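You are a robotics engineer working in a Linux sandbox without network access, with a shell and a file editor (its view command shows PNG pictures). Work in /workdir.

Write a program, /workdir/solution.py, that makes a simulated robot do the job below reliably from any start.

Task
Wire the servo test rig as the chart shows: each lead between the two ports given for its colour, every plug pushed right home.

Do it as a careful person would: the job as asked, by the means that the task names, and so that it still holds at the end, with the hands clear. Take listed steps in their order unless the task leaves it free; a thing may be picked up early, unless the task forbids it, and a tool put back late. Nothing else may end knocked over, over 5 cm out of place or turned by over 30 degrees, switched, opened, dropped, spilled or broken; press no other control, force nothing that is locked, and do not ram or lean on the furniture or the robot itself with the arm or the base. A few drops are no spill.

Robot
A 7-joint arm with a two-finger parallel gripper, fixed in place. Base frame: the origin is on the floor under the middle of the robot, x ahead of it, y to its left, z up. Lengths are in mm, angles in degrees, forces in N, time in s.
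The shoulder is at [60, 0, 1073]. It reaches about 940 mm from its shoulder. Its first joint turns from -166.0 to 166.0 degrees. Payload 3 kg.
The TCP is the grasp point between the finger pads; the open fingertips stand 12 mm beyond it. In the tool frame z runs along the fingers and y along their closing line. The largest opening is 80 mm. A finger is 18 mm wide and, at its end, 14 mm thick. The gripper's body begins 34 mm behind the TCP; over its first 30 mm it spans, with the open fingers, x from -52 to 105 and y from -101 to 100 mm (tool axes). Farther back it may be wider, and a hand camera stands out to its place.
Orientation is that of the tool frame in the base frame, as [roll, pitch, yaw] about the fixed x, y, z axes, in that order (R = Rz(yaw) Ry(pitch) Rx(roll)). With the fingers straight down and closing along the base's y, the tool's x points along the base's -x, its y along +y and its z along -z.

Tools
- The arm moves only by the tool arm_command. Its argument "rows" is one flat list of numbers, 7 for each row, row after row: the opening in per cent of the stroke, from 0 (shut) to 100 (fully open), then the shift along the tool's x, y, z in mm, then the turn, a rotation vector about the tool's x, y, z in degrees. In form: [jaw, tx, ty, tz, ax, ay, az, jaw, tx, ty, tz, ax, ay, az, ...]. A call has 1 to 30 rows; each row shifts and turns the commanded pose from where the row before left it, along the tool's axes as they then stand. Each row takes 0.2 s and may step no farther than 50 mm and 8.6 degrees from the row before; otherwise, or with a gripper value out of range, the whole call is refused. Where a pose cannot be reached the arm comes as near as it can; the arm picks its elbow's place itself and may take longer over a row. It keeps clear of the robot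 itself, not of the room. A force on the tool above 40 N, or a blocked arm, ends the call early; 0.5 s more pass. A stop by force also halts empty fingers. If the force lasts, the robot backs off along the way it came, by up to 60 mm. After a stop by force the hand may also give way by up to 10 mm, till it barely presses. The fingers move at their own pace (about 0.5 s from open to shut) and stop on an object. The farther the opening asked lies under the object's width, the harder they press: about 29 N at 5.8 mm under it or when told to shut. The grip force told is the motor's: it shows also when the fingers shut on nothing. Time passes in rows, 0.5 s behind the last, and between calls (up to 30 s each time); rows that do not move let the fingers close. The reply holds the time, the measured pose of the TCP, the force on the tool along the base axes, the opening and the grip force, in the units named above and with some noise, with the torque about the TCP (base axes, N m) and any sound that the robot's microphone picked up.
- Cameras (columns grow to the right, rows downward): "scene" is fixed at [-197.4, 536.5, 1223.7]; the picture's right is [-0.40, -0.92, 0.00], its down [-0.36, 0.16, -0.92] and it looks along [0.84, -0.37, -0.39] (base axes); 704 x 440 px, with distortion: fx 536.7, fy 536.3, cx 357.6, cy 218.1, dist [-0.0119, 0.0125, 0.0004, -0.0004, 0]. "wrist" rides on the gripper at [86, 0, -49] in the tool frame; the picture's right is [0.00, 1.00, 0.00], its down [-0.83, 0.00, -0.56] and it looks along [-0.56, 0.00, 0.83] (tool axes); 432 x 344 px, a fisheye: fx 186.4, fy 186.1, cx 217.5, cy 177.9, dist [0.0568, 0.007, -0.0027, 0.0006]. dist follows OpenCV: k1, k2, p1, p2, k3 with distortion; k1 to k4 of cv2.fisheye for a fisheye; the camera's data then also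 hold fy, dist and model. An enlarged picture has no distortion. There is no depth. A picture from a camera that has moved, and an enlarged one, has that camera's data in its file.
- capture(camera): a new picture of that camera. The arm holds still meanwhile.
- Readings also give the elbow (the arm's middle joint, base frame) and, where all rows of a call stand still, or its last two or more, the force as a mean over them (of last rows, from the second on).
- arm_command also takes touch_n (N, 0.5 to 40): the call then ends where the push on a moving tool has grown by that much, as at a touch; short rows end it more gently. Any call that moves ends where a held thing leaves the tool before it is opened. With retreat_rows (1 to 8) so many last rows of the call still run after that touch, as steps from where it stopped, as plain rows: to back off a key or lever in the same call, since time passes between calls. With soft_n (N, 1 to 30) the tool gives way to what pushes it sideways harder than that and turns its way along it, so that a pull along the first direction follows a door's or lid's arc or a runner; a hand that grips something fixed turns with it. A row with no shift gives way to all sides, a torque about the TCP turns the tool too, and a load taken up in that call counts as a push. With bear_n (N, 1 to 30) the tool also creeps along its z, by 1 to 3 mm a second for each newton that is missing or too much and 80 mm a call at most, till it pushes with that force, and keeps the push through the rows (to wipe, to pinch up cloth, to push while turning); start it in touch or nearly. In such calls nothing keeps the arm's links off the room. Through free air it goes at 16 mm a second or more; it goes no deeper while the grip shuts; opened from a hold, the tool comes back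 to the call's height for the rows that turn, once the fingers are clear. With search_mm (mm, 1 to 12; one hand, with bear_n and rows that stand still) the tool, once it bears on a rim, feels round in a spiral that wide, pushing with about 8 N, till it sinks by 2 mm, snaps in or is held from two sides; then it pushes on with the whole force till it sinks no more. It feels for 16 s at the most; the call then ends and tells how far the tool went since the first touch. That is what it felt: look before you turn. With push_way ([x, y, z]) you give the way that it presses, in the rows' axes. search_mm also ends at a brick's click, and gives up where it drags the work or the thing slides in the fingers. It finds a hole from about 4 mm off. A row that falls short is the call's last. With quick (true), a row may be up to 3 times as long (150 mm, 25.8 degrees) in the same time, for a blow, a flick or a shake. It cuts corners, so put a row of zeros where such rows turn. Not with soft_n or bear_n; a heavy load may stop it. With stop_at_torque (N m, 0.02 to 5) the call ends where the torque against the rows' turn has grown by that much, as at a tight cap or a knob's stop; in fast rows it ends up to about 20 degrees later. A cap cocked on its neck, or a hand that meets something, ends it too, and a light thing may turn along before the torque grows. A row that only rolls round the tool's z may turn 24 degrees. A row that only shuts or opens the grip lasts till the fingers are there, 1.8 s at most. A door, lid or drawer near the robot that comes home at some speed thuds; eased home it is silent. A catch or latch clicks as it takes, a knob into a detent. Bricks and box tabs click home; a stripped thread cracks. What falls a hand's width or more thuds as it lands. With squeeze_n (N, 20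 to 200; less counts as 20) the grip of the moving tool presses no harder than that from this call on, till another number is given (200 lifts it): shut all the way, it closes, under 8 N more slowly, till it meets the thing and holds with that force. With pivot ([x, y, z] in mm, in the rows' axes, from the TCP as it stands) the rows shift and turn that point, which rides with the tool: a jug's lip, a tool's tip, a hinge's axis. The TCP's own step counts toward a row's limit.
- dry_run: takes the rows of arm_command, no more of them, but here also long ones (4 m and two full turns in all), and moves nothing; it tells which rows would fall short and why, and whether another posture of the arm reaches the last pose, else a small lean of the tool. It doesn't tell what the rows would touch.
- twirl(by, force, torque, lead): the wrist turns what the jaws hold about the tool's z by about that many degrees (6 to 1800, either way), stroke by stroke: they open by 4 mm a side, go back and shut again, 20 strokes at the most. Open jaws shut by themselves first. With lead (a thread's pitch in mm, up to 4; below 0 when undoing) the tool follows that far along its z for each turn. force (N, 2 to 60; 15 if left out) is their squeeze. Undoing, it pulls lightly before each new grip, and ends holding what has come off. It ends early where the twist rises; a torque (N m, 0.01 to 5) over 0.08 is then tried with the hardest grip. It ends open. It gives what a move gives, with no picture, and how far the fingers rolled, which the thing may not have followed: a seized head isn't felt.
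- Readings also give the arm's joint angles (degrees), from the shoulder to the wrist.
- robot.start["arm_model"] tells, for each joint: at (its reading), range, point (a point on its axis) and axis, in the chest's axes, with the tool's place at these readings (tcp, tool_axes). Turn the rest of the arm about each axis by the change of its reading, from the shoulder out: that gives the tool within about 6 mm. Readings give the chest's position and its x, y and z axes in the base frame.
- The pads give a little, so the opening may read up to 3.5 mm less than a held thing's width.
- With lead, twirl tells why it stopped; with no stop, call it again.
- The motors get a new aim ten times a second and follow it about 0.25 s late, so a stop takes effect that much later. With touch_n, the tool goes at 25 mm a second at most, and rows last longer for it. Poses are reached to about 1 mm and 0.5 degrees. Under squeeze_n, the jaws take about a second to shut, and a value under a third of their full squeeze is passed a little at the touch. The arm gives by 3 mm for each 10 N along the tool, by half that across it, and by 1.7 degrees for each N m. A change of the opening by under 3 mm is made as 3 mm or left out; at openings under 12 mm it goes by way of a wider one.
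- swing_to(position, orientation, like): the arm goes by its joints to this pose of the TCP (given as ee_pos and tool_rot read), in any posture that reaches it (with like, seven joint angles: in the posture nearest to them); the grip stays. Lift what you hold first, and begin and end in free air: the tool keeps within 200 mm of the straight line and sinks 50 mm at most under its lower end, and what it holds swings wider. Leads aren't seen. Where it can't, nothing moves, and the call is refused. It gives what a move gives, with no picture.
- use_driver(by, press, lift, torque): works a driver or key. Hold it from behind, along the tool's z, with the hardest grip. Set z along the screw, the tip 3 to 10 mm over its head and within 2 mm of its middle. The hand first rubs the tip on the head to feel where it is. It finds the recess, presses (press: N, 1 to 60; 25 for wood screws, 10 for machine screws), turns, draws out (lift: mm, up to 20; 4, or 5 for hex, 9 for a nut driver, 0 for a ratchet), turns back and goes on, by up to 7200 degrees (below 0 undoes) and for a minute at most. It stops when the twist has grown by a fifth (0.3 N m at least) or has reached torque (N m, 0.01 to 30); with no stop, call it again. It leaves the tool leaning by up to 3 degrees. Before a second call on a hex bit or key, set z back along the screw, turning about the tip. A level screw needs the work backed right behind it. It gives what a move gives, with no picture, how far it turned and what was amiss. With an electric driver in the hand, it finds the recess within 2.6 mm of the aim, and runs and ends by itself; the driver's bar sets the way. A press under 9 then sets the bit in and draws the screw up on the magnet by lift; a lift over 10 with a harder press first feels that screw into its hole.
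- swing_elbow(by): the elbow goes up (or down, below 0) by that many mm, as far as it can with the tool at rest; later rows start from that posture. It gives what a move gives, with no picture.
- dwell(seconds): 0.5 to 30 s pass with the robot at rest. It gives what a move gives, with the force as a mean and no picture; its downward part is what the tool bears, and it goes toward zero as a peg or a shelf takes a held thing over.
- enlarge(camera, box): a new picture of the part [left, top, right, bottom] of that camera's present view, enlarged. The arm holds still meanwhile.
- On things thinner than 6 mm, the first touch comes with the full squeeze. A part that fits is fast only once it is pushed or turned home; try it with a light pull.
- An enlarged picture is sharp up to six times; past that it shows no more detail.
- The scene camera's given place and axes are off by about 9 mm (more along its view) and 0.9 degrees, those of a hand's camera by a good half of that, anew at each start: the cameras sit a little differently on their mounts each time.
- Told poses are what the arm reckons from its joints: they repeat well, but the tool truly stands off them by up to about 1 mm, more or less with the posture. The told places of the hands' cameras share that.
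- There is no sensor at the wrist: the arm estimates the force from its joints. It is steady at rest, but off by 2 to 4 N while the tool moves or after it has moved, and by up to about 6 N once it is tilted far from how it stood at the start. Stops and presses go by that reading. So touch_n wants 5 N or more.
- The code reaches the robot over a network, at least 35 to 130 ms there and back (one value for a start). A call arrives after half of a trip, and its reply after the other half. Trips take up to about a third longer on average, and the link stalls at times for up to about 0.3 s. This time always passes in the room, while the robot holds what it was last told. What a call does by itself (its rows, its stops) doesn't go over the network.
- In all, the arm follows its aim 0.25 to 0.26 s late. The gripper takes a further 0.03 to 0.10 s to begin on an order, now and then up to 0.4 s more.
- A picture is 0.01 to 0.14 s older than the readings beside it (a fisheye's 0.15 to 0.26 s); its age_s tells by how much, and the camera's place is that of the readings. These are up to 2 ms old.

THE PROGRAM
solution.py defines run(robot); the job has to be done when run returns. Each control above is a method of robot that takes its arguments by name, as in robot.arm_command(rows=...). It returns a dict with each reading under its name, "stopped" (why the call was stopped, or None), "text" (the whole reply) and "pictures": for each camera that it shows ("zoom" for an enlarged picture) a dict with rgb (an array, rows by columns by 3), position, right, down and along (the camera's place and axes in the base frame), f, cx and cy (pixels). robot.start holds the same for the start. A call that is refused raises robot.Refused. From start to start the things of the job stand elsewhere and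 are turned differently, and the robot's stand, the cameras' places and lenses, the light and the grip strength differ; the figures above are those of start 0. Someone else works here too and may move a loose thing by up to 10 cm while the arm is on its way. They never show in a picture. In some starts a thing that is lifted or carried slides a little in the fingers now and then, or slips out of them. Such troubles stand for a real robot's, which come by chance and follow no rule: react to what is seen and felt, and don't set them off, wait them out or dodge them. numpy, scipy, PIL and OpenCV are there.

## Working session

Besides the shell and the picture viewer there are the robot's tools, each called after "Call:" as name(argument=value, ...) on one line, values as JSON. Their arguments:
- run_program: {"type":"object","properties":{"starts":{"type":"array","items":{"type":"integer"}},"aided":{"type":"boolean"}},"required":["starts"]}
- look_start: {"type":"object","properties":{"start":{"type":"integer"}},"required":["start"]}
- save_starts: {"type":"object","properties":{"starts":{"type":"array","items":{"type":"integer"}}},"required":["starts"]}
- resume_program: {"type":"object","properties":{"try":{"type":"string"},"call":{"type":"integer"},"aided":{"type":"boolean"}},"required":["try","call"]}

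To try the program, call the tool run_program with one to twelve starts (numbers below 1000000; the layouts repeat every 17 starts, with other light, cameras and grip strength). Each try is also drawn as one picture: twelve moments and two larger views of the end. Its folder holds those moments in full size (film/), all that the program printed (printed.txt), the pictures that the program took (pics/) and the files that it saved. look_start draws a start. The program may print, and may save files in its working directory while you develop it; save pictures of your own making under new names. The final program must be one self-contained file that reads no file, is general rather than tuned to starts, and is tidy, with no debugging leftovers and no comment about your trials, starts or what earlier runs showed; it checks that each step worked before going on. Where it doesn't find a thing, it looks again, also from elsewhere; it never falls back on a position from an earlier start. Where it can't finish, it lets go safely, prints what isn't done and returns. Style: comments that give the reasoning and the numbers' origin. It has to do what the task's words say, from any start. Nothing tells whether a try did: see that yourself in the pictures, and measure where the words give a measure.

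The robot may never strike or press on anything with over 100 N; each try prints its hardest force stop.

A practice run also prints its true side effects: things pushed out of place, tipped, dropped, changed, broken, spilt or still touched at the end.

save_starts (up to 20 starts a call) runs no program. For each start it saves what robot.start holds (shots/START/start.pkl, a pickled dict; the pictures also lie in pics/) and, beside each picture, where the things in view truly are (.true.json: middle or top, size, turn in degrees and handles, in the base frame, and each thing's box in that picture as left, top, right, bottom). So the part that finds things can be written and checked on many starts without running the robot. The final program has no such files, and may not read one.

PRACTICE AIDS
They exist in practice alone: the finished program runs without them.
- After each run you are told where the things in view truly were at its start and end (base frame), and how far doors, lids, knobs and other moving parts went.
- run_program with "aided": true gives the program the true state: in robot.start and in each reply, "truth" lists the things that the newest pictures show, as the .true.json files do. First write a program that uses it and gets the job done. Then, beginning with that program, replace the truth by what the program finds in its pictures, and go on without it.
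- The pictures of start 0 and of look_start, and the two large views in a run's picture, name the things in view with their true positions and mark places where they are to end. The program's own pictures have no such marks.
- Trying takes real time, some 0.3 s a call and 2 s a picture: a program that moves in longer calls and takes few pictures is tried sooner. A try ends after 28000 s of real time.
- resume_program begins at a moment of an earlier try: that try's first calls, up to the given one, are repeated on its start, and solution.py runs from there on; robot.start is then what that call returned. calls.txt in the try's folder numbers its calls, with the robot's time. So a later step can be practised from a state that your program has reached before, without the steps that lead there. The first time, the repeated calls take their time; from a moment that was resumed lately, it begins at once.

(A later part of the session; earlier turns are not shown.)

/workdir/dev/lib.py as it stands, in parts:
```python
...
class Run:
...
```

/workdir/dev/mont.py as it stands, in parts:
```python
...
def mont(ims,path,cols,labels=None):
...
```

Call:
run_program(starts=[51012,51013,51014,51015,51016,51023,51024,51041,51029,51007])

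```text
start 51012: the program ran to its end; ended at 997 s after 393 calls; force stops 0; side effects: none; picture: runs/036_start51012/film.png
truly, at the start (base frame, mm): green test lead middle [339.0, 423.0, 742.0]; green test plug middle [435.0, 515.0, 746.0], turned -56.0 degrees; green test plug middle [461.0, 476.0, 746.0], turned -56.0 degrees; red test lead middle [503.0, 293.0, 742.0]; red test plug middle [565.0, 407.0, 746.0], turned -39.0 degrees; red test plug middle [601.0, 379.0, 746.0], turned -39.0 degrees; yellow test lead middle [503.0, 192.0, 742.0]; yellow test plug middle [589.0, 294.0, 746.0], turned -50.0 degrees; yellow test plug middle [618.0, 258.0, 746.0], turned -50.0 degrees; black test lead middle [605.0, 112.0, 743.0]; black test plug middle [680.0, 224.0, 746.0], turned -43.0 degrees; black test plug middle [707.0, 185.0, 746.0], turned -41.0 degrees; white test lead middle [610.0, 47.0, 743.0]; white test plug middle [718.0, 116.0, 746.0], turned -68.0 degrees; white test plug middle [743.0, 81.0, 746.0], turned -66.0 degrees; blue test lead middle [714.0, 38.0, 742.0]
truly, at the end (base frame, mm): green test lead middle [732.0, 92.0, 759.0]; green test plug middle [793.0, 212.0, 783.0], turned -45.0 degrees; green test plug middle [845.0, 159.0, 783.0], turned -45.0 degrees; red test lead middle [491.0, 340.0, 757.0]; red test plug middle [543.0, 462.0, 783.0], turned -45.0 degrees; red test plug middle [606.0, 399.0, 783.0], turned -45.0 degrees; yellow test lead middle [732.0, 117.0, 760.0]; yellow test plug middle [745.0, 260.0, 783.0], turned -45.0 degrees; yellow test plug middle [896.0, 108.0, 783.0], turned 142.0 degrees; black test lead middle [541.0, 316.0, 781.0]; black test plug middle [516.0, 489.0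, 783.0], turned -44.0 degrees; black test plug middle [706.0, 298.0, 783.0], turned 135.0 degrees; white test lead middle [563.0, 262.0, 758.0]; white test plug middle [632.0, 372.0, 783.0], turned -45.0 degrees; white test plug middle [683.0, 322.0, 783.0], turned -45.0 degrees; blue test lead middle [744.0, 92.0, 758.0]
                                                                                                                                                                                                                                                                                                                                                                                                                                                                                                                                                                                                                                                                                                                                                                                                                                                                                                                                                                                                                                                                                                                                                                                                                                                                                                                                                                                                                                                                                                                                                                                                                                                                                                                                                                                                                                                                                                                                                                                                                                                                                                                                                           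                                                                                                                                                                                                                                                                                                                                                                                                                                       .

start 51013: the program ran to its end; ended at 928 s after 394 calls; force stops 1, the hardest at 40 N; side effects: none; picture: runs/036_start51013/film.png
truly, at the start (base frame, mm): green test lead middle [330.0, 161.0, 742.0]; green test plug middle [456.0, 117.0, 746.0], turned -119.0 degrees; green test plug middle [434.0, 77.0, 746.0], turned -119.0 degrees; red test lead middle [409.0, 33.0, 744.0]; red test plug middle [536.0, 72.0, 746.0], turned -79.0 degrees; red test plug middle [533.0, 46.0, 746.0], turned -76.0 degrees; yellow test lead middle [452.0, -7.0, 742.0]; yellow test plug middle [584.0, 1.0, 746.0], turned -97.0 degrees; yellow test plug middle [580.0, -43.0, 746.0], turned -94.0 degrees; black test lead middle [380.0, -241.0, 743.0]; black test plug middle [502.0, -185.0, 746.0], turned -73.0 degrees; black test plug middle [506.0, -229.0, 746.0], turned -74.0 degrees; white test lead middle [432.0, -301.0, 744.0]; white test plug middle [563.0, -286.0, 746.0], turned -91.0 degrees; white test plug middle [564.0, -332.0, 746.0], turned -93.0 degrees; blue test lead middle [331.0, -437.0, 742.0]
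truly, at the end (base frame, mm): green test lead middle [483.0, -305.0, 761.0]; green test plug middle [611.0, -261.0, 783.0], turned -120.0 degrees; green test plug middle [611.0, -335.0, 783.0], turned -90.0 degrees; red test lead middle [489.0, 39.0, 755.0]; red test plug middle [610.0, 93.0, 783.0], turned -90.0 degrees; red test plug middle [610.0, 4.0, 783.0], turned -90.0 degrees; yellow test lead middle [494.0, -288.0, 764.0]; yellow test plug middle [611.0, -193.0, 783.0], turned -90.0 degrees; yellow test plug middle [611.0, -407.0, 783.0], turned -90.0 degrees; black test lead middle [504.0, -2.0, 762.0]; black test plug middle [610.0, 131.0, 783.0], turned -90.0 degrees; black test plug middle [610.0, -139.0, 783.0], turned -90.0 degrees; white test lead middle [485.0, -76.0, 756.0]; white test plug middle [611.0, -34.0, 783.0], turned -90.0 degrees; white test plug middle [610.0, -105.0, 783.0], turned -90.0 degrees; blue test lead middle [488.0, -301.0, 762.0]
                                                                                                                                                                                                                                                                                                                                                                                                                                                                                                                                                                                                                                                                                                                                                                                                                                                                                                                                                                                                                                                                                                                                                                                                                                                                                                                                                                                                                                                                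                                                                                                                                                                                                                                                                                                                                                                                                                                                                                                                                                                                                                                                                                                                                                                                                                                                                                                                                                                                                                                                                                                                                  .

start 51014: the program ran to its end; ended at 852 s after 350 calls; force stops 0; side effects: none; picture: runs/036_start51014/film.png
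truly, at the start (base frame, mm): green test lead middle [267.0, 391.0, 744.0]; green test plug middle [297.0, 521.0, 746.0], turned -21.0 degrees; green test plug middle [337.0, 504.0, 746.0], turned -23.0 degrees; red test lead middle [280.0, 370.0, 743.0]; red test plug middle [385.0, 445.0, 746.0], turned -65.0 degrees; red test plug middle [402.0, 415.0, 746.0], turned -58.0 degrees; yellow test lead middle [452.0, 320.0, 742.0]; yellow test plug middle [511.0, 440.0, 746.0], turned -36.0 degrees; yellow test plug middle [548.0, 413.0, 746.0], turned -36.0 degrees; black test lead middle [466.0, 230.0, 742.0]; black test plug middle [558.0, 323.0, 746.0], turned -55.0 degrees; black test plug middle [584.0, 285.0, 746.0], turned -55.0 degrees; white test lead middle [575.0, 204.0, 742.0]; white test plug middle [679.0, 287.0, 746.0], turned -61.0 degrees; white test plug middle [701.0, 247.0, 746.0], turned -61.0 degrees; blue test lead middle [664.0, 91.0, 742.0]
truly, at the end (base frame, mm): green test lead middle [625.0, 199.0, 762.0]; green test plug middle [687.0, 318.0, 783.0], turned -45.0 degrees; green test plug middle [739.0, 265.0, 783.0], turned -45.0 degrees; red test lead middle [405.0, 441.0, 774.0]; red test plug middle [437.0, 568.0, 783.0], turned -45.0 degrees; red test plug middle [500.0, 505.0, 783.0], turned -86.0 degrees; yellow test lead middle [631.0, 208.0, 760.0]; yellow test plug middle [639.0, 366.0, 783.0], turned -45.0 degrees; yellow test plug middle [790.0, 215.0, 783.0], turned -45.0 degrees; black test lead middle [433.0, 420.0, 777.0]; black test plug middle [410.0, 595.0, 783.0], turned -45.0 degrees; black test plug middle [601.0, 404.0, 783.0], turned -45.0 degrees; white test lead middle [470.0, 357.0, 757.0]; white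 test plug middle [526.0, 478.0, 783.0], turned -45.0 degrees; white test plug middle [577.0, 428.0, 783.0], turned -45.0 degrees; blue test lead middle [629.0, 205.0, 758.0]
                                                                                                                                                                                                                                                                                                                                                                                                                                                                                                                                                                                                                                                                                                                                                                                                                                                                                                                                                                                                                                                                                                                                                                                                                                                                                                                                                                                                                                                                                                                                                                                                                                                                                                                                                                                                                                                                                                                                                                                                                                                                                                                                                                                                                                                                                                                 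                                                                                                                                                                                                                                                                                 .

start 51015: the program ran to its end; ended at 5018 s after 2244 calls; force stops 4, the hardest at 49 N; side effects: none; picture: runs/036_start51015/film.png
truly, at the start (base frame, mm): green test lead middle [239.0, 517.0, 742.0]; green test plug middle [330.0, 614.0, 746.0], turned -53.0 degrees; green test plug middle [358.0, 578.0, 746.0], turned -53.0 degrees; red test lead middle [367.0, 356.0, 744.0]; red test plug middle [357.0, 486.0, 746.0], turned -6.0 degrees; red test plug middle [403.0, 481.0, 746.0], turned -6.0 degrees; yellow test lead middle [392.0, 325.0, 744.0]; yellow test plug middle [470.0, 435.0, 746.0], turned -43.0 degrees; yellow test plug middle [501.0, 401.0, 746.0], turned -45.0 degrees; black test lead middle [480.0, 282.0, 742.0]; black test plug middle [560.0, 385.0, 746.0], turned -48.0 degrees; black test plug middle [591.0, 351.0, 746.0], turned -48.0 degrees; white test lead middle [505.0, 219.0, 742.0]; white test plug middle [602.0, 310.0, 746.0], turned -57.0 degrees; white test plug middle [628.0, 271.0, 746.0], turned -57.0 degrees; blue test lead middle [594.0, 72.0, 742.0]
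truly, at the end (base frame, mm): green test lead middle [580.0, 248.0, 755.0]; green test plug middle [652.0, 353.0, 783.0], turned -45.0 degrees; green test plug middle [704.0, 301.0, 783.0], turned -45.0 degrees; red test lead middle [452.0, 473.0, 786.0]; red test plug middle [401.0, 603.0, 783.0], turned -45.0 degrees; red test plug middle [465.0, 539.0, 783.0], turned -44.0 degrees; yellow test lead middle [589.0, 340.0, 785.0]; yellow test plug middle [528.0, 394.0, 803.0], turned 28.0 degrees; yellow test plug middle [753.0, 251.0, 783.0], turned -49.0 degrees; black test lead middle [457.0, 463.0, 778.0]; black test plug middle [374.0, 629.0, 783.0], turned -43.0 degrees; black test plug middle [565.0, 439.0, 783.0], turned -45.0 degrees; white test lead middle [495.0, 413.0, 794.0]; white test plug middle [491.0, 514.0, 783.0], turned -45.0 degrees; white test plug middle [541.0, 463.0, 783.0], turned 20.0 degrees; blue test lead middle [591.0, 302.0, 756.0]
                                                                                                                                                                                                                                                                                                                                                                                                                                                                                                                                                                                                                                                                                                                                                                                                                                                                                                                                                                                                                                                                                                                                                                                                                                                                                                                                                                                                                                                                       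                                                                                                                                                                                                                                                                                                                                                                                                                                                                                                                                                                                                                                                                                                                                                                                                                                                                                                                                                                                                                                                                                                                           .

start 51016: the program ran to its end; ended at 1000 s after 427 calls; force stops 0; side effects: none; picture: runs/036_start51016/film.png
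truly, at the start (base frame, mm): green test lead middle [221.0, 365.0, 742.0]; green test plug middle [295.0, 475.0, 746.0], turned -44.0 degrees; green test plug middle [328.0, 443.0, 746.0], turned -44.0 degrees; red test lead middle [336.0, 192.0, 741.0]; red test plug middle [412.0, 297.0, 746.0], turned -47.0 degrees; red test plug middle [444.0, 265.0, 746.0], turned -47.0 degrees; yellow test lead middle [353.0, 445.0, 743.0]; yellow test plug middle [465.0, 516.0, 746.0], turned -72.0 degrees; yellow test plug middle [480.0, 472.0, 746.0], turned -72.0 degrees; black test lead middle [454.0, 276.0, 742.0]; black test plug middle [536.0, 377.0, 746.0], turned -49.0 degrees; black test plug middle [566.0, 342.0, 746.0], turned -49.0 degrees; white test lead middle [521.0, 233.0, 742.0]; white test plug middle [628.0, 312.0, 746.0], turned -64.0 degrees; white test plug middle [648.0, 271.0, 746.0], turned -64.0 degrees; blue test lead middle [544.0, 51.0, 742.0]
truly, at the end (base frame, mm): green test lead middle [630.0, 194.0, 761.0]; green test plug middle [687.0, 318.0, 783.0], turned -45.0 degrees; green test plug middle [739.0, 265.0, 783.0], turned -45.0 degrees; red test lead middle [426.0, 480.0, 769.0]; red test plug middle [437.0, 568.0, 783.0], turned -45.0 degrees; red test plug middle [500.0, 505.0, 783.0], turned 135.0 degrees; yellow test lead middle [636.0, 203.0, 759.0]; yellow test plug middle [639.0, 366.0, 783.0], turned -45.0 degrees; yellow test plug middle [790.0, 215.0, 783.0], turned -45.0 degrees; black test lead middle [432.0, 425.0, 760.0]; black test plug middle [410.0, 595.0, 783.0], turned -45.0 degrees; black test plug middle [601.0, 404.0, 783.0], turned -45.0 degrees; white test lead middle [470.0, 462.0, 777.0]; white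 test plug middle [526.0, 478.0, 783.0], turned -45.0 degrees; white test plug middle [576.0, 428.0, 783.0], turned -45.0 degrees; blue test lead middle [629.0, 204.0, 758.0]
                                                                                                                                                                                                                                                                                                                                                                                                                                                                                                                                                                                                                                                                                                                                                                                                                                                                                                                                                                                                                                                                                                                                                                                                                                                                                                                                                                                                                                                                                                                                                                                                                                                                                                                                                                                                                                                                                                                                                                                                                                                                                                                                                                                                                                                                                                                 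                                                                                                                                                                                                                                                                                 .

start 51023: the program ran to its end; ended at 951 s after 399 calls; force stops 0; side effects: none; picture: runs/036_start51023/film.png
truly, at the start (base frame, mm): green test lead middle [340.0, 350.0, 742.0]; green test plug middle [382.0, 476.0, 746.0], turned -28.0 degrees; green test plug middle [423.0, 455.0, 746.0], turned -28.0 degrees; red test lead middle [471.0, 297.0, 744.0]; red test plug middle [493.0, 423.0, 746.0], turned -22.0 degrees; red test plug middle [542.0, 409.0, 746.0], turned -24.0 degrees; yellow test lead middle [447.0, 298.0, 744.0]; yellow test plug middle [571.0, 360.0, 747.0], turned -78.0 degrees; yellow test plug middle [581.0, 276.0, 746.0], turned -87.0 degrees; black test lead middle [579.0, 114.0, 742.0]; black test plug middle [624.0, 235.0, 746.0], turned -33.0 degrees; black test plug middle [665.0, 214.0, 746.0], turned -32.0 degrees; white test lead middle [586.0, 43.0, 744.0]; white test plug middle [679.0, 143.0, 746.0], turned -46.0 degrees; white test plug middle [696.0, 109.0, 746.0], turned -51.0 degrees; blue test lead middle [761.0, -24.0, 742.0]
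truly, at the end (base frame, mm): green test lead middle [697.0, 128.0, 758.0]; green test plug middle [758.0, 247.0, 783.0], turned -45.0 degrees; green test plug middle [810.0, 195.0, 783.0], turned -45.0 degrees; red test lead middle [451.0, 379.0, 758.0]; red test plug middle [507.0, 497.0, 783.0], turned -45.0 degrees; red test plug middle [570.0, 435.0, 783.0], turned -45.0 degrees; yellow test lead middle [710.0, 137.0, 769.0]; yellow test plug middle [710.0, 295.0, 783.0], turned -37.0 degrees; yellow test plug middle [861.0, 144.0, 783.0], turned -112.0 degrees; black test lead middle [501.0, 355.0, 765.0]; black test plug middle [480.0, 524.0, 783.0], turned -45.0 degrees; black test plug middle [671.0, 333.0, 783.0], turned -45.0 degrees; white test lead middle [534.0, 291.0, 757.0]; white test plug middle [597.0, 408.0, 783.0], turned -45.0 degrees; white test plug middle [647.0, 357.0, 783.0], turned -45.0 degrees; blue test lead middle [700.0, 132.0, 761.0]
                                                                                                                                                                                                                                                                                                                                                                                                                                                                                                                                                                                                                                                                                                                                                                                                                                                                                                                                                                                                                                                                                                                                                                                                                                                                                                                                                                                                                                                                    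                                                                                                                                                                                                                                                                                                                                                                                                                                                                                                                                                                                                                                                                                                                                                                                                                                                                                                                                                                                                                                                                                                                              .

start 51024: the program ran to its end; ended at 1082 s after 442 calls; force stops 0; side effects: none; picture: runs/036_start51024/film.png
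truly, at the start (base frame, mm): green test lead middle [433.0, 177.0, 742.0]; green test plug middle [556.0, 227.0, 746.0], turned -78.0 degrees; green test plug middle [566.0, 182.0, 746.0], turned -78.0 degrees; red test lead middle [346.0, 97.0, 742.0]; red test plug middle [476.0, 85.0, 746.0], turned -105.0 degrees; red test plug middle [464.0, 41.0, 746.0], turned -105.0 degrees; yellow test lead middle [368.0, -19.0, 742.0]; yellow test plug middle [501.0, -4.0, 746.0], turned -93.0 degrees; yellow test plug middle [498.0, -49.0, 746.0], turned -93.0 degrees; black test lead middle [375.0, -193.0, 742.0]; black test plug middle [490.0, -131.0, 746.0], turned -72.0 degrees; black test plug middle [504.0, -175.0, 746.0], turned -72.0 degrees; white test lead middle [494.0, -184.0, 745.0]; white test plug middle [584.0, -92.0, 746.0], turned -93.0 degrees; white test plug middle [581.0, -138.0, 746.0], turned -93.0 degrees; blue test lead middle [428.0, -465.0, 741.0]
truly, at the end (base frame, mm): green test lead middle [486.0, -237.0, 756.0]; green test plug middle [611.0, -211.0, 783.0], turned -90.0 degrees; green test plug middle [611.0, -285.0, 783.0], turned -90.0 degrees; red test lead middle [486.0, 96.0, 758.0]; red test plug middle [610.0, 143.0, 783.0], turned -90.0 degrees; red test plug middle [610.0, 54.0, 783.0], turned -90.0 degrees; yellow test lead middle [493.0, -249.0, 760.0]; yellow test plug middle [610.0, -143.0, 783.0], turned -90.0 degrees; yellow test plug middle [611.0, -357.0, 783.0], turned -90.0 degrees; black test lead middle [505.0, 47.0, 765.0]; black test plug middle [610.0, 181.0, 783.0], turned -90.0 degrees; black test plug middle [610.0, -89.0, 783.0], turned -90.0 degrees; white test lead middle [511.0, -78.0, 761.0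]; white test plug middle [610.0, 16.0, 783.0], turned -90.0 degrees; white test plug middle [610.0, -55.0, 783.0], turned -90.0 degrees; blue test lead middle [489.0, -258.0, 765.0]
                                                                                                                                                                                                                                                                                                                                                                                                                                                                                                                                                                                                                                                                                                                                                                                                                                                                                                                                                                                                                                                                                                                                                                                                                                                                                                                                                                                                                                                                                                                                                                                                                                                                                                                                                                                                                                                                                                                                                                                                                                                                                                                                                                                                                                                                                                         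                                                                                                                                                                                                                                                                                         .

start 51041: the program ran to its end; ended at 998 s after 418 calls; force stops 0; side effects: none; picture: runs/036_start51041/film.png
truly, at the start (base frame, mm): green test lead middle [433.0, 177.0, 742.0]; green test plug middle [556.0, 227.0, 746.0], turned -78.0 degrees; green test plug middle [566.0, 182.0, 746.0], turned -78.0 degrees; red test lead middle [346.0, 97.0, 742.0]; red test plug middle [476.0, 85.0, 746.0], turned -105.0 degrees; red test plug middle [464.0, 41.0, 746.0], turned -105.0 degrees; yellow test lead middle [368.0, -19.0, 742.0]; yellow test plug middle [501.0, -4.0, 746.0], turned -93.0 degrees; yellow test plug middle [498.0, -49.0, 746.0], turned -93.0 degrees; black test lead middle [375.0, -193.0, 742.0]; black test plug middle [490.0, -131.0, 746.0], turned -72.0 degrees; black test plug middle [504.0, -175.0, 746.0], turned -72.0 degrees; white test lead middle [494.0, -184.0, 745.0]; white test plug middle [584.0, -92.0, 746.0], turned -93.0 degrees; white test plug middle [581.0, -138.0, 746.0], turned -93.0 degrees; blue test lead middle [428.0, -465.0, 741.0]
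truly, at the end (base frame, mm): green test lead middle [483.0, -248.0, 758.0]; green test plug middle [611.0, -211.0, 783.0], turned -94.0 degrees; green test plug middle [611.0, -285.0, 783.0], turned -90.0 degrees; red test lead middle [487.0, 97.0, 757.0]; red test plug middle [610.0, 143.0, 783.0], turned -90.0 degrees; red test plug middle [610.0, 54.0, 783.0], turned -90.0 degrees; yellow test lead middle [492.0, -247.0, 762.0]; yellow test plug middle [611.0, -143.0, 783.0], turned -90.0 degrees; yellow test plug middle [610.0, -357.0, 783.0], turned -90.0 degrees; black test lead middle [504.0, 47.0, 764.0]; black test plug middle [610.0, 181.0, 783.0], turned -90.0 degrees; black test plug middle [610.0, -89.0, 783.0], turned -90.0 degrees; white test lead middle [516.0, -86.0, 763.0]; white test plug middle [610.0, 16.0, 783.0], turned -90.0 degrees; white test plug middle [610.0, -55.0, 783.0], turned -90.0 degrees; blue test lead middle [488.0, -249.0, 763.0]
                                                                                                                                                                                                                                                                                                                                                                                                                                                                                                                                                                                                                                                                                                                                                                                                                                                                                                                                                                                                                                                                                                                                                                                                                                                                                                                                                                                                                                                                  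                                                                                                                                                                                                                                                                                                                                                                                                                                                                                                                                                                                                                                                                                                                                                                                                                                                                                                                                                                                                                                                                                                                                .

start 51029: the program ran to its end; ended at 880 s after 368 calls; force stops 0; side effects: none; picture: runs/036_start51029/film.png
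truly, at the start (base frame, mm): green test lead middle [339.0, 423.0, 742.0]; green test plug middle [435.0, 515.0, 746.0], turned -56.0 degrees; green test plug middle [461.0, 476.0, 746.0], turned -56.0 degrees; red test lead middle [503.0, 293.0, 742.0]; red test plug middle [565.0, 407.0, 746.0], turned -39.0 degrees; red test plug middle [601.0, 379.0, 746.0], turned -39.0 degrees; yellow test lead middle [503.0, 192.0, 742.0]; yellow test plug middle [589.0, 294.0, 746.0], turned -50.0 degrees; yellow test plug middle [618.0, 258.0, 746.0], turned -50.0 degrees; black test lead middle [605.0, 112.0, 743.0]; black test plug middle [680.0, 224.0, 746.0], turned -43.0 degrees; black test plug middle [707.0, 185.0, 746.0], turned -41.0 degrees; white test lead middle [610.0, 47.0, 743.0]; white test plug middle [718.0, 116.0, 746.0], turned -68.0 degrees; white test plug middle [743.0, 81.0, 746.0], turned -66.0 degrees; blue test lead middle [714.0, 38.0, 742.0]
truly, at the end (base frame, mm): green test lead middle [735.0, 89.0, 761.0]; green test plug middle [793.0, 212.0, 783.0], turned -45.0 degrees; green test plug middle [845.0, 159.0, 783.0], turned -45.0 degrees; red test lead middle [490.0, 340.0, 757.0]; red test plug middle [543.0, 462.0, 783.0], turned -45.0 degrees; red test plug middle [606.0, 399.0, 783.0], turned -45.0 degrees; yellow test lead middle [737.0, 101.0, 759.0]; yellow test plug middle [745.0, 260.0, 783.0], turned -45.0 degrees; yellow test plug middle [896.0, 109.0, 783.0], turned -45.0 degrees; black test lead middle [539.0, 317.0, 764.0]; black test plug middle [516.0, 489.0, 783.0], turned -45.0 degrees; black test plug middle [707.0, 298.0, 783.0], turned -45.0 degrees; white test lead middle [578.0, 252.0, 754.0]; white test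 plug middle [633.0, 372.0, 783.0], turned -45.0 degrees; white test plug middle [683.0, 322.0, 783.0], turned -45.0 degrees; blue test lead middle [742.0, 93.0, 757.0]
                                                                                                                                                                                                                                                                                                                                                                                                                                                                                                                                                                                                                                                                                                                                                                                                                                                                                                                                                                                                                                                                                                                                                                                                                                                                                                                                                                                                                                                                                                                                                                                                                                                                                                                                                                                                                                                                                                                                                                                                                                                                                                                                                                                                                                                                                                                       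                                                                                                                                                                                                                                                                           .

start 51007: the program ran to its end; ended at 1065 s after 441 calls; force stops 0; side effects: none; picture: runs/036_start51007/film.png
truly, at the start (base frame, mm): green test lead middle [433.0, 177.0, 742.0]; green test plug middle [556.0, 227.0, 746.0], turned -78.0 degrees; green test plug middle [566.0, 182.0, 746.0], turned -78.0 degrees; red test lead middle [346.0, 97.0, 742.0]; red test plug middle [476.0, 85.0, 746.0], turned -105.0 degrees; red test plug middle [464.0, 41.0, 746.0], turned -105.0 degrees; yellow test lead middle [368.0, -19.0, 742.0]; yellow test plug middle [501.0, -4.0, 746.0], turned -93.0 degrees; yellow test plug middle [498.0, -49.0, 746.0], turned -93.0 degrees; black test lead middle [375.0, -193.0, 742.0]; black test plug middle [490.0, -131.0, 746.0], turned -72.0 degrees; black test plug middle [504.0, -175.0, 746.0], turned -72.0 degrees; white test lead middle [494.0, -184.0, 745.0]; white test plug middle [584.0, -92.0, 746.0], turned -93.0 degrees; white test plug middle [581.0, -138.0, 746.0], turned -93.0 degrees; blue test lead middle [428.0, -465.0, 741.0]
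truly, at the end (base frame, mm): green test lead middle [483.0, -251.0, 758.0]; green test plug middle [611.0, -211.0, 783.0], turned -99.0 degrees; green test plug middle [611.0, -285.0, 783.0], turned -90.0 degrees; red test lead middle [486.0, 104.0, 759.0]; red test plug middle [610.0, 143.0, 783.0], turned -90.0 degrees; red test plug middle [610.0, 54.0, 783.0], turned -90.0 degrees; yellow test lead middle [491.0, -253.0, 763.0]; yellow test plug middle [610.0, -143.0, 783.0], turned -90.0 degrees; yellow test plug middle [610.0, -357.0, 783.0], turned -90.0 degrees; black test lead middle [507.0, 48.0, 767.0]; black test plug middle [610.0, -89.0, 783.0], turned -90.0 degrees; black test plug middle [610.0, 181.0, 783.0], turned 90.0 degrees; white test lead middle [513.0, -81.0, 758.0]; white test plug middle [610.0, 16.0, 783.0], turned -90.0 degrees; white test plug middle [610.0, -55.0, 783.0], turned -90.0 degrees; blue test lead middle [488.0, -254.0, 762.0]
                                                                                                                                                                                                                                                                                                                                                                                                                                                                                                                                                                                                                                                                                                                                                                                                                                                                                                                                                                                                                                                                                                                                                                                                                                                                                                                                                                                                                                                                  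                                                                                                                                                                                                                                                                                                                                                                                                                                                                                                                                                                                                                                                                                                                                                                                                                                                                                                                                                                                                                                                                                                                                .
```

```bash
cd /workdir; for d in runs/036*; do echo "$d: $(grep -c ' a [a-z]* plug' $d/printed.txt) $(grep 'All six\|Not done\|Stopped' $d/printed.txt)"; done; grep -h ' a [a-z]* plug' runs/036_start510{12,13,14,16,23,24,41,29,07}/printed.txt; echo; grep -v "survey\|close\|straighten" runs/036_start51015/printed.txt | cut -c1-130 | awk '{t=$2+0} t>0' | grep -n "=====\| plug \|failed\|caught\|slacken" | head -90
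```

```text
runs/036_start51007: 2 [441 1064s] All six leads are wired, and every plug is seen to be home.
runs/036_start51012: 0 [393 997s] All six leads are wired, and every plug is seen to be home.
runs/036_start51013: 1 [394 928s] All six leads are wired, and every plug is seen to be home.
runs/036_start51014: 0 [350 852s] All six leads are wired, and every plug is seen to be home.
runs/036_start51015: 36 [2244 5018s] Not done: the yellow lead (OUT S to SERVO S).
runs/036_start51016: 1 [427 1000s] All six leads are wired, and every plug is seen to be home.
runs/036_start51023: 1 [399 951s] All six leads are wired, and every plug is seen to be home.
runs/036_start51024: 2 [442 1082s] All six leads are wired, and every plug is seen to be home.
runs/036_start51029: 0 [368 880s] All six leads are wired, and every plug is seen to be home.
runs/036_start51041: 1 [418 998s] All six leads are wired, and every plug is seen to be home.
[297 723s] 723 s: a black plug was not lifted.
[274 658s] 658 s: a red plug is laid down for a better grip.
[312 760s] 760 s: a yellow plug is laid down for a better grip.
[75 183s] 183 s: a green plug is laid down for a better grip.
[302 753s] 753 s: a black plug is laid down for a better grip.
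[323 795s] 795 s: a black plug was not lifted.
[208 526s] 526 s: a black plug is laid down for a better grip.
[359 889s] 889 s: a yellow plug was not lifted.

4:[21 34s] ===== white [3, 4]
13:[47 117s] ===== white [4]
21:[86 210s] 210 s: a white plug did not enter IN +.
23:[98 248s] ===== white [4]
31:[123 304s] ===== green [8, 9]
40:[153 389s] ===== green [8]
48:[178 437s] ===== red [1, 2]
58:[205 522s] ===== red [1]
66:[230 572s] ===== black [0, 5]
75:[257 659s] ===== black [0]
83:[282 705s] ===== blue [7, 10]
94:[310 812s] ===== blue [7]
102:[333 855s] ===== yellow [6, 11]
109:[359 900s] hoist failed [-164.9  119.2  112. ] [ 8.3 -3.  -5. ] 11.0 stopped in row 3: the force on the tool changed by as much as
110:[359 900s] slacken [-164.9  119.2  112. ] [ 8.3 -3.  -5. ] 11.0
111:[361 920s] hoist failed [-52.8 100.8 443.8] [-0.1 -0.9 -5.9] 11.2 stopped in row 20: the force on the tool changed by as much as w
112:[361 920s] slacken [-52.8 100.8 443.8] [-0.1 -0.9 -5.9] 11.2
116:[374 963s] ===== yellow [11]
119:[397 999s] 999 s: a yellow plug was not lifted.
120:[399 1004s] caught [-119.8   32.1   90.3] [ 4.5  0.5 -3.7]
121:[399 1004s] slacken [-119.8   32.1   90.3] [ 4.5  0.5 -3.7] 26.2
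122:[408 1023s] ===== yellow [11]
128:[439 1075s] slacken [-121.6   16.4   20.3] [ 4.2 -4.6  1.9] 11.5
129:[441 1084s] carry failed [-110.6  -72.8   86.3] [ 1.2  4.3 -4.2] 11.2 stopped in row 7: the force on the tool changed by as much a
130:[441 1084s] 1084 s: a yellow plug did not get to its socket.
132:[445 1098s] caught [-124.8  -64.8  117.3] [ 3.7  3.8 -4.5]
133:[445 1098s] slacken [-124.8  -64.8  117.3] [ 3.7  3.8 -4.5] 21.0
134:[448 1110s] caught [-132.4  -30.6  240.8] [ 0.3  0.  -1.3]
135:[448 1110s] slacken [-132.4  -30.6  240.8] [ 0.3  0.  -1.3] 4.5
136:[451 1125s] caught [-132.7  -30.8  241.9] [ 1.  -0.3 -2. ]
137:[451 1125s] slacken [-132.7  -30.8  241.9] [ 1.  -0.3 -2. ] 80.0
138:[454 1141s] caught [-132.3  -36.2  241.2] [-0.2  0.5 -0.5]
139:[454 1141s] slacken [-132.3  -36.2  241.2] [-0.2  0.5 -0.5] 30.0
140:[459 1153s] ===== yellow [11]
146:[488 1204s] 1204 s: a yellow plug is laid down for a better grip.
148:[498 1232s] ===== yellow [11]
153:[522 1272s] 1272 s: a yellow plug was not lifted.
154:[530 1291s] ===== yellow [11]
160:[560 1344s] carry failed [-109.8 -154.8   87. ] [ 1.1  5.7 -1.1] 11.2 stopped in row 8: the force on the tool changed by as much a
161:[560 1344s] 1344 s: a yellow plug did not get to its socket.
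163:[566 1366s] ===== yellow [11]
168:[578 1388s] carry failed [-160.4 -157.3   87.9] [ 2.2  5.6 -0.6] 11.2 stopped in row 5: the force on the tool changed by as much a
169:[578 1388s] 1388 s: a yellow plug did not get to its socket.
171:[582 1406s] caught [-170.4 -152.4  241.2] [-1.3 -1.5 -2.1]
172:[582 1406s] slacken [-170.4 -152.4  241.2] [-1.3 -1.5 -2.1] 20.2
173:[585 1422s] caught [-129.2 -175.   242.2] [ 0.8 -0.5 -0.8]
174:[585 1422s] slacken [-129.2 -175.   242.2] [ 0.8 -0.5 -0.8] 4.5
175:[588 1438s] caught [-129.3 -184.1  242. ] [ 0.2 -0.8 -1.7]
176:[588 1438s] slacken [-129.3 -184.1  242. ] [ 0.2 -0.8 -1.7] 80.0
177:[591 1454s] caught [-128.7 -199.8  242.1] [ 0.4 -0.4 -1.2]
178:[591 1454s] slacken [-128.7 -199.8  242.1] [ 0.4 -0.4 -1.2] 29.8
179:[592 1461s] ===== check
193:[618 1484s] 1484 s: a yellow plug is to come out of OUT S again.
196:[623 1508s] hoist failed [-87.3 -53.9 387.1] [ 1.2  2.2 -6.1] 11.2 stopped in row 19: the force on the tool changed by as much as 
197:[623 1508s] slacken [-87.3 -53.9 387.1] [ 1.2  2.2 -6.1] 11.2
198:[625 1534s] hoist failed [-52.6 -22.5 407.3] [ 0.8  0.9 -4.7] 11.2 stopped in row 18: the force on the tool changed by as much as 
199:[625 1534s] slacken [-52.6 -22.5 407.3] [ 0.8  0.9 -4.7] 11.2
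200:[627 1560s] carry failed [-107.2 -238.5   89.6] [ 0.8  4.9 -0.3] 11.2 stopped in row 17: the force on the tool changed by as much 
201:[627 1560s] 1560 s: a yellow plug did not get to its socket.
203:[637 1588s] ===== yellow [6, 11]
210:[682 1675s] slacken [-129.5  -82.3   19.9] [4.  7.9 0.8] 14.5
211:[684 1687s] hoist failed [-72.1 -31.9 249.9] [ 1.5  4.  -6.7] 11.0 stopped in row 10: the force on the tool changed by as much as 
212:[684 1687s] slacken [-72.1 -31.9 249.9] [ 1.5  4.  -6.7] 11.0
213:[686 1707s] hoist failed [-52.4   9.6 364. ] [-0.1  0.8 -6.5] 10.8 stopped in row 16: the force on the tool changed by as much as 
214:[686 1707s] slacken [-52.4   9.6 364. ] [-0.1  0.8 -6.5] 10.8
220:[705 1765s] ===== yellow [6, 11]
225:[717 1798s] hoist failed [-87.9  79.6 411. ] [ 1.6 -1.  -4.1] 11.2 stopped in row 18: the force on the tool changed by as much as 
226:[717 1798s] slacken [-87.9  79.6 411. ] [ 1.6 -1.  -4.1] 11.2
227:[719 1825s] hoist failed [-53.7  62.  413.1] [ 0.6 -0.6 -4.9] 11.2 stopped in row 18: the force on the tool changed by as much as 
228:[719 1825s] slacken [-53.7  62.  413.1] [ 0.6 -0.6 -4.9] 11.2
232:[730 1871s] ===== yellow [11]
237:[742 1898s] carry failed [-149.2 -132.7   87.9] [ 1.7  5.4 -1.2] 11.2 stopped in row 10: the force on the tool changed by as much 
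238:[742 1898s] 1898 s: a yellow plug did not get to its socket.
240:[746 1911s] caught [-156.2 -122.5  134. ] [ 1.1  5.  -1.6]
241:[746 1911s] slacken [-156.2 -122.5  134. ] [ 1.1  5.  -1.6] 20.0
242:[749 1925s] caught [-124.8  -76.5  240.6] [ 0.9  2.1 -4.9]
243:[749 1925s] slacken [-124.8  -76.5  240.6] [ 0.9  2.1 -4.9] 11.5
244:[752 1940s] caught [-123.1  -46.8  242.3] [ 1.5 -1.5 -1.5]
245:[752 1940s] slacken [-123.1  -46.8  242.3] [ 1.5 -1.5 -1.5] 80.0
246:[755 1956s] caught [-124.4  -69.8  241.5] [ 0.5 -1.8 -0.7]
247:[755 1956s] slacken [-124.4  -69.8  241.5] [ 0.5 -1.8 -0.7] 30.0
248:[761 1972s] ===== yellow [11]
252:[789 2019s] 2019 s: a yellow plug was not lifted.
253:[795 2038s] ===== yellow [11]
256:[805 2059s] 2059 s: a yellow plug was not lifted.
257:[813 2082s] ===== yellow [11]
263:[845 2138s] carry failed [-108.1 -116.7   86.4] [ 0.8  4.5 -1.5] 11.2 stopped in row 6: the force on the tool changed by as much a
264:[845 2138s] 2138 s: a yellow plug did not get to its socket.
266:[849 2153s] caught [-125.5 -105.8  190.7] [ 0.8  3.  -1.7]
267:[849 2153s] slacken [-125.5 -105.8  190.7] [ 0.8  3.  -1.7] 21.2
```

```bash
cd /workdir; sed -n 20,40p dev/lib.py; grep -A22 "^\[333 " runs/036_start51015/printed.txt | cut -c1-220 | head -30; cd dev; cat > show.py <<'E'
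from lib import *
r=Run(sys.argv[1]); a,b=int(sys.argv[2]),int(sys.argv[3]); ims=[];lab=[]
idx=[i for i in range(a,b) if r.log[i][0]=='enlarge']+[int(x) for x in sys.argv[5:]]
for i in sorted(idx):
    ims.append(list(r.log[i][2]['pictures'].values())[0]['rgb'][::-1,::-1]); lab.append(i)
mont(ims,'/workdir/v/a.png',int(sys.argv[4]),lab)
E
grep "survey" ../runs/036_start51015/printed.txt | cut -d' ' -f1 | uniq | head -16 | tr '\n' ' '; python3 show.py 036_start51015 329 376 4 21 123 178 230 282 310
```

```text
    def view(s,i):
        n,kw,r=s.log[i]; fr=s.frame
        v=View(list(r['pictures'].values())[0],fr,s.mount if kw['camera']=='wrist' else NO_MOUNT_ERROR)
        v.truth=[(t['name'].split()[0],fr.inward(t['centre'])-3.5*direction(t['yaw']+90-fr.yaw),wrap(t['yaw']+90-fr.yaw),t['tilt']) for t in r.get('truth',[]) if 'plug' in t['name']]
        return v
    def views_before(s,i,n):
        return [s.view(j) for j in [j for j in range(i+1) if s.log[j][0]=='enlarge'][-n:]]
    def of(s,kind): return [(i,k) for i,n,k in s.notes if n==kind]
    def arm(s):
        class R: start=s.log[0][2]
        a=Arm(R); a.frame=s.frame; a.mount=s.mount; return a
def runs(pat): return (Run(d) for p in pat.split(',') for d in sorted(glob.glob('/workdir/runs/'+p+('' if 'start' in p else '_*'))) if os.path.exists(d+'/notes.pkl'))
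def draw(v,p,top=False,im=None,col=(255,0,255)):
    if im is None: im=np.ascontiguousarray(v.rgb[...,::-1])
    ax=plug_axes(p)
    pts,_=outline((v.place-p[:3])@ax,top)
    for u in v.project(np.r_[p[:3]+pts@ax.T,on_axis(p,[PIN_TIP])]): cv2.circle(im,tuple(np.round(u).astype(int).tolist()),1,col,-1)
    return im
def half(im,f=.5): return cv2.resize(im,None,fx=f,fy=f,interpolation=cv2.INTER_AREA)
[333 855s] survey yellow [(array([-226.,   38.,  -93.]), 0.81), (array([-119.,  100.,  -24.]), 0.7), (array([-215.,  165.,   93.]), 0.64)]
[333 855s] ===== yellow [6, 11]
[339 861s] close [('yellow', array([-226.4,   37.2,    6.7,  -92.8,    0. ,    0.7]), 0.83)]
[339 861s] grasp 16 0 [-227.   21.   17.  -93.    0.] cost 7.0   False
[345 871s] close [('yellow', array([-117.7,   98.3,    6.4,  -24.5,    1.3,   -0.8]), 0.71), ('white', array([-162.2,  105.2,    9.6,  -49.5,   19.9,   -1.7]), 0.32)]
[345 871s] grasp -4 0 [-121.  100.   14.  -25.    0.] cost 2.1 SWEEP back 41 True
[351 880s] close [('yellow', array([-214.4,  162.9,    8.1,   89.5,   -0. ,   -7.5]), 0.45), ('yellow', array([-181. ,  137.8,    5.1,  139.4,    1.2,    1.7]), 0.32), ('white', array([-160.8,  136.8,    8.9,  -13.5,    
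[351 880s] grasp 2 0 [-214.  165.   17.   89.    0.] cost 4.0  back 9 True
[356 892s] down [0.8 0.2 0.4] [ 0.7 -0.4  1. ] None
[357 893s] shut 11.2 31.0 [ 0.6 -0.3  0.9]
[358 898s] lifted True 11.2 [ 6.1 -3.2 -3.8]
[359 900s] hoist failed [-164.9  119.2  112. ] [ 8.3 -3.  -5. ] 11.0 stopped in row 3: the force on the tool changed by as much as was asked; the commanded pose now lies on the row's line, as far along as the tool got
[359 900s] slacken [-164.9  119.2  112. ] [ 8.3 -3.  -5. ] 11.0
[361 920s] hoist failed [-52.8 100.8 443.8] [-0.1 -0.9 -5.9] 11.2 stopped in row 20: the force on the tool changed by as much as was asked; the commanded pose now lies on the row's line, as far along as the tool got
[361 920s] slacken [-52.8 100.8 443.8] [-0.1 -0.9 -5.9] 11.2
[365 950s] entered 1.1 [-15.9   0.2   0.3] [-1.5  0.5  0.5] True
[366 953s] search [0.  0.  1.7] [-12.6   0.4   2.5] snap stopped in row 10: it sank and bears again, or is held from two sides; the commanded pose is now the measured one
[370 957s] out 6 0.25
[374 963s] survey yellow [(array([-111.,   29.,  -29.]), 0.74), (array([-150.,   99.,  103.]), 0.43), (array([-168.,  138.,   60.]), 0.36)]
[374 963s] ===== yellow [11]
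[380 969s] close [('yellow', array([-112.6,   26.7,    8.9,  -30.1,   -1.7,   -1.9]), 0.67), ('yellow', array([-158.4,   61.3,   17.6,  137.2,   15.2,   -5.8]), 0.36), ('white', array([-148. ,   81.5,   31.7,  -85.7,   -
[380 969s] grasp -10 0 [-121.   32.   15.  -30.    0.] cost 2.7 SWEEP back 27 True
[386 980s] close [('yellow', array([-152.2,   56.6,   20.4,  -35.2,   -0.3,    1.5]), 0.36), ('yellow', array([-161.4,   66.6,   10.1,  134.2,    0.1,    2.3]), 0.33), ('white', array([-188. ,  112.9,   20.5,  101.9,    
[392 988s] close [('yellow', array([-166.6,   79.3,    8.2,   94. ,    3.6,   -5.4]), 0.31), ('white', array([-173.8,  106.4,   12.6,  102.5,    9.7,  -48.4]), 0.3)]
[21 [47 [98 [123 [153 [178 [205 [230 [257 [282 [310 [333 [374 [408 [459 [498 
```

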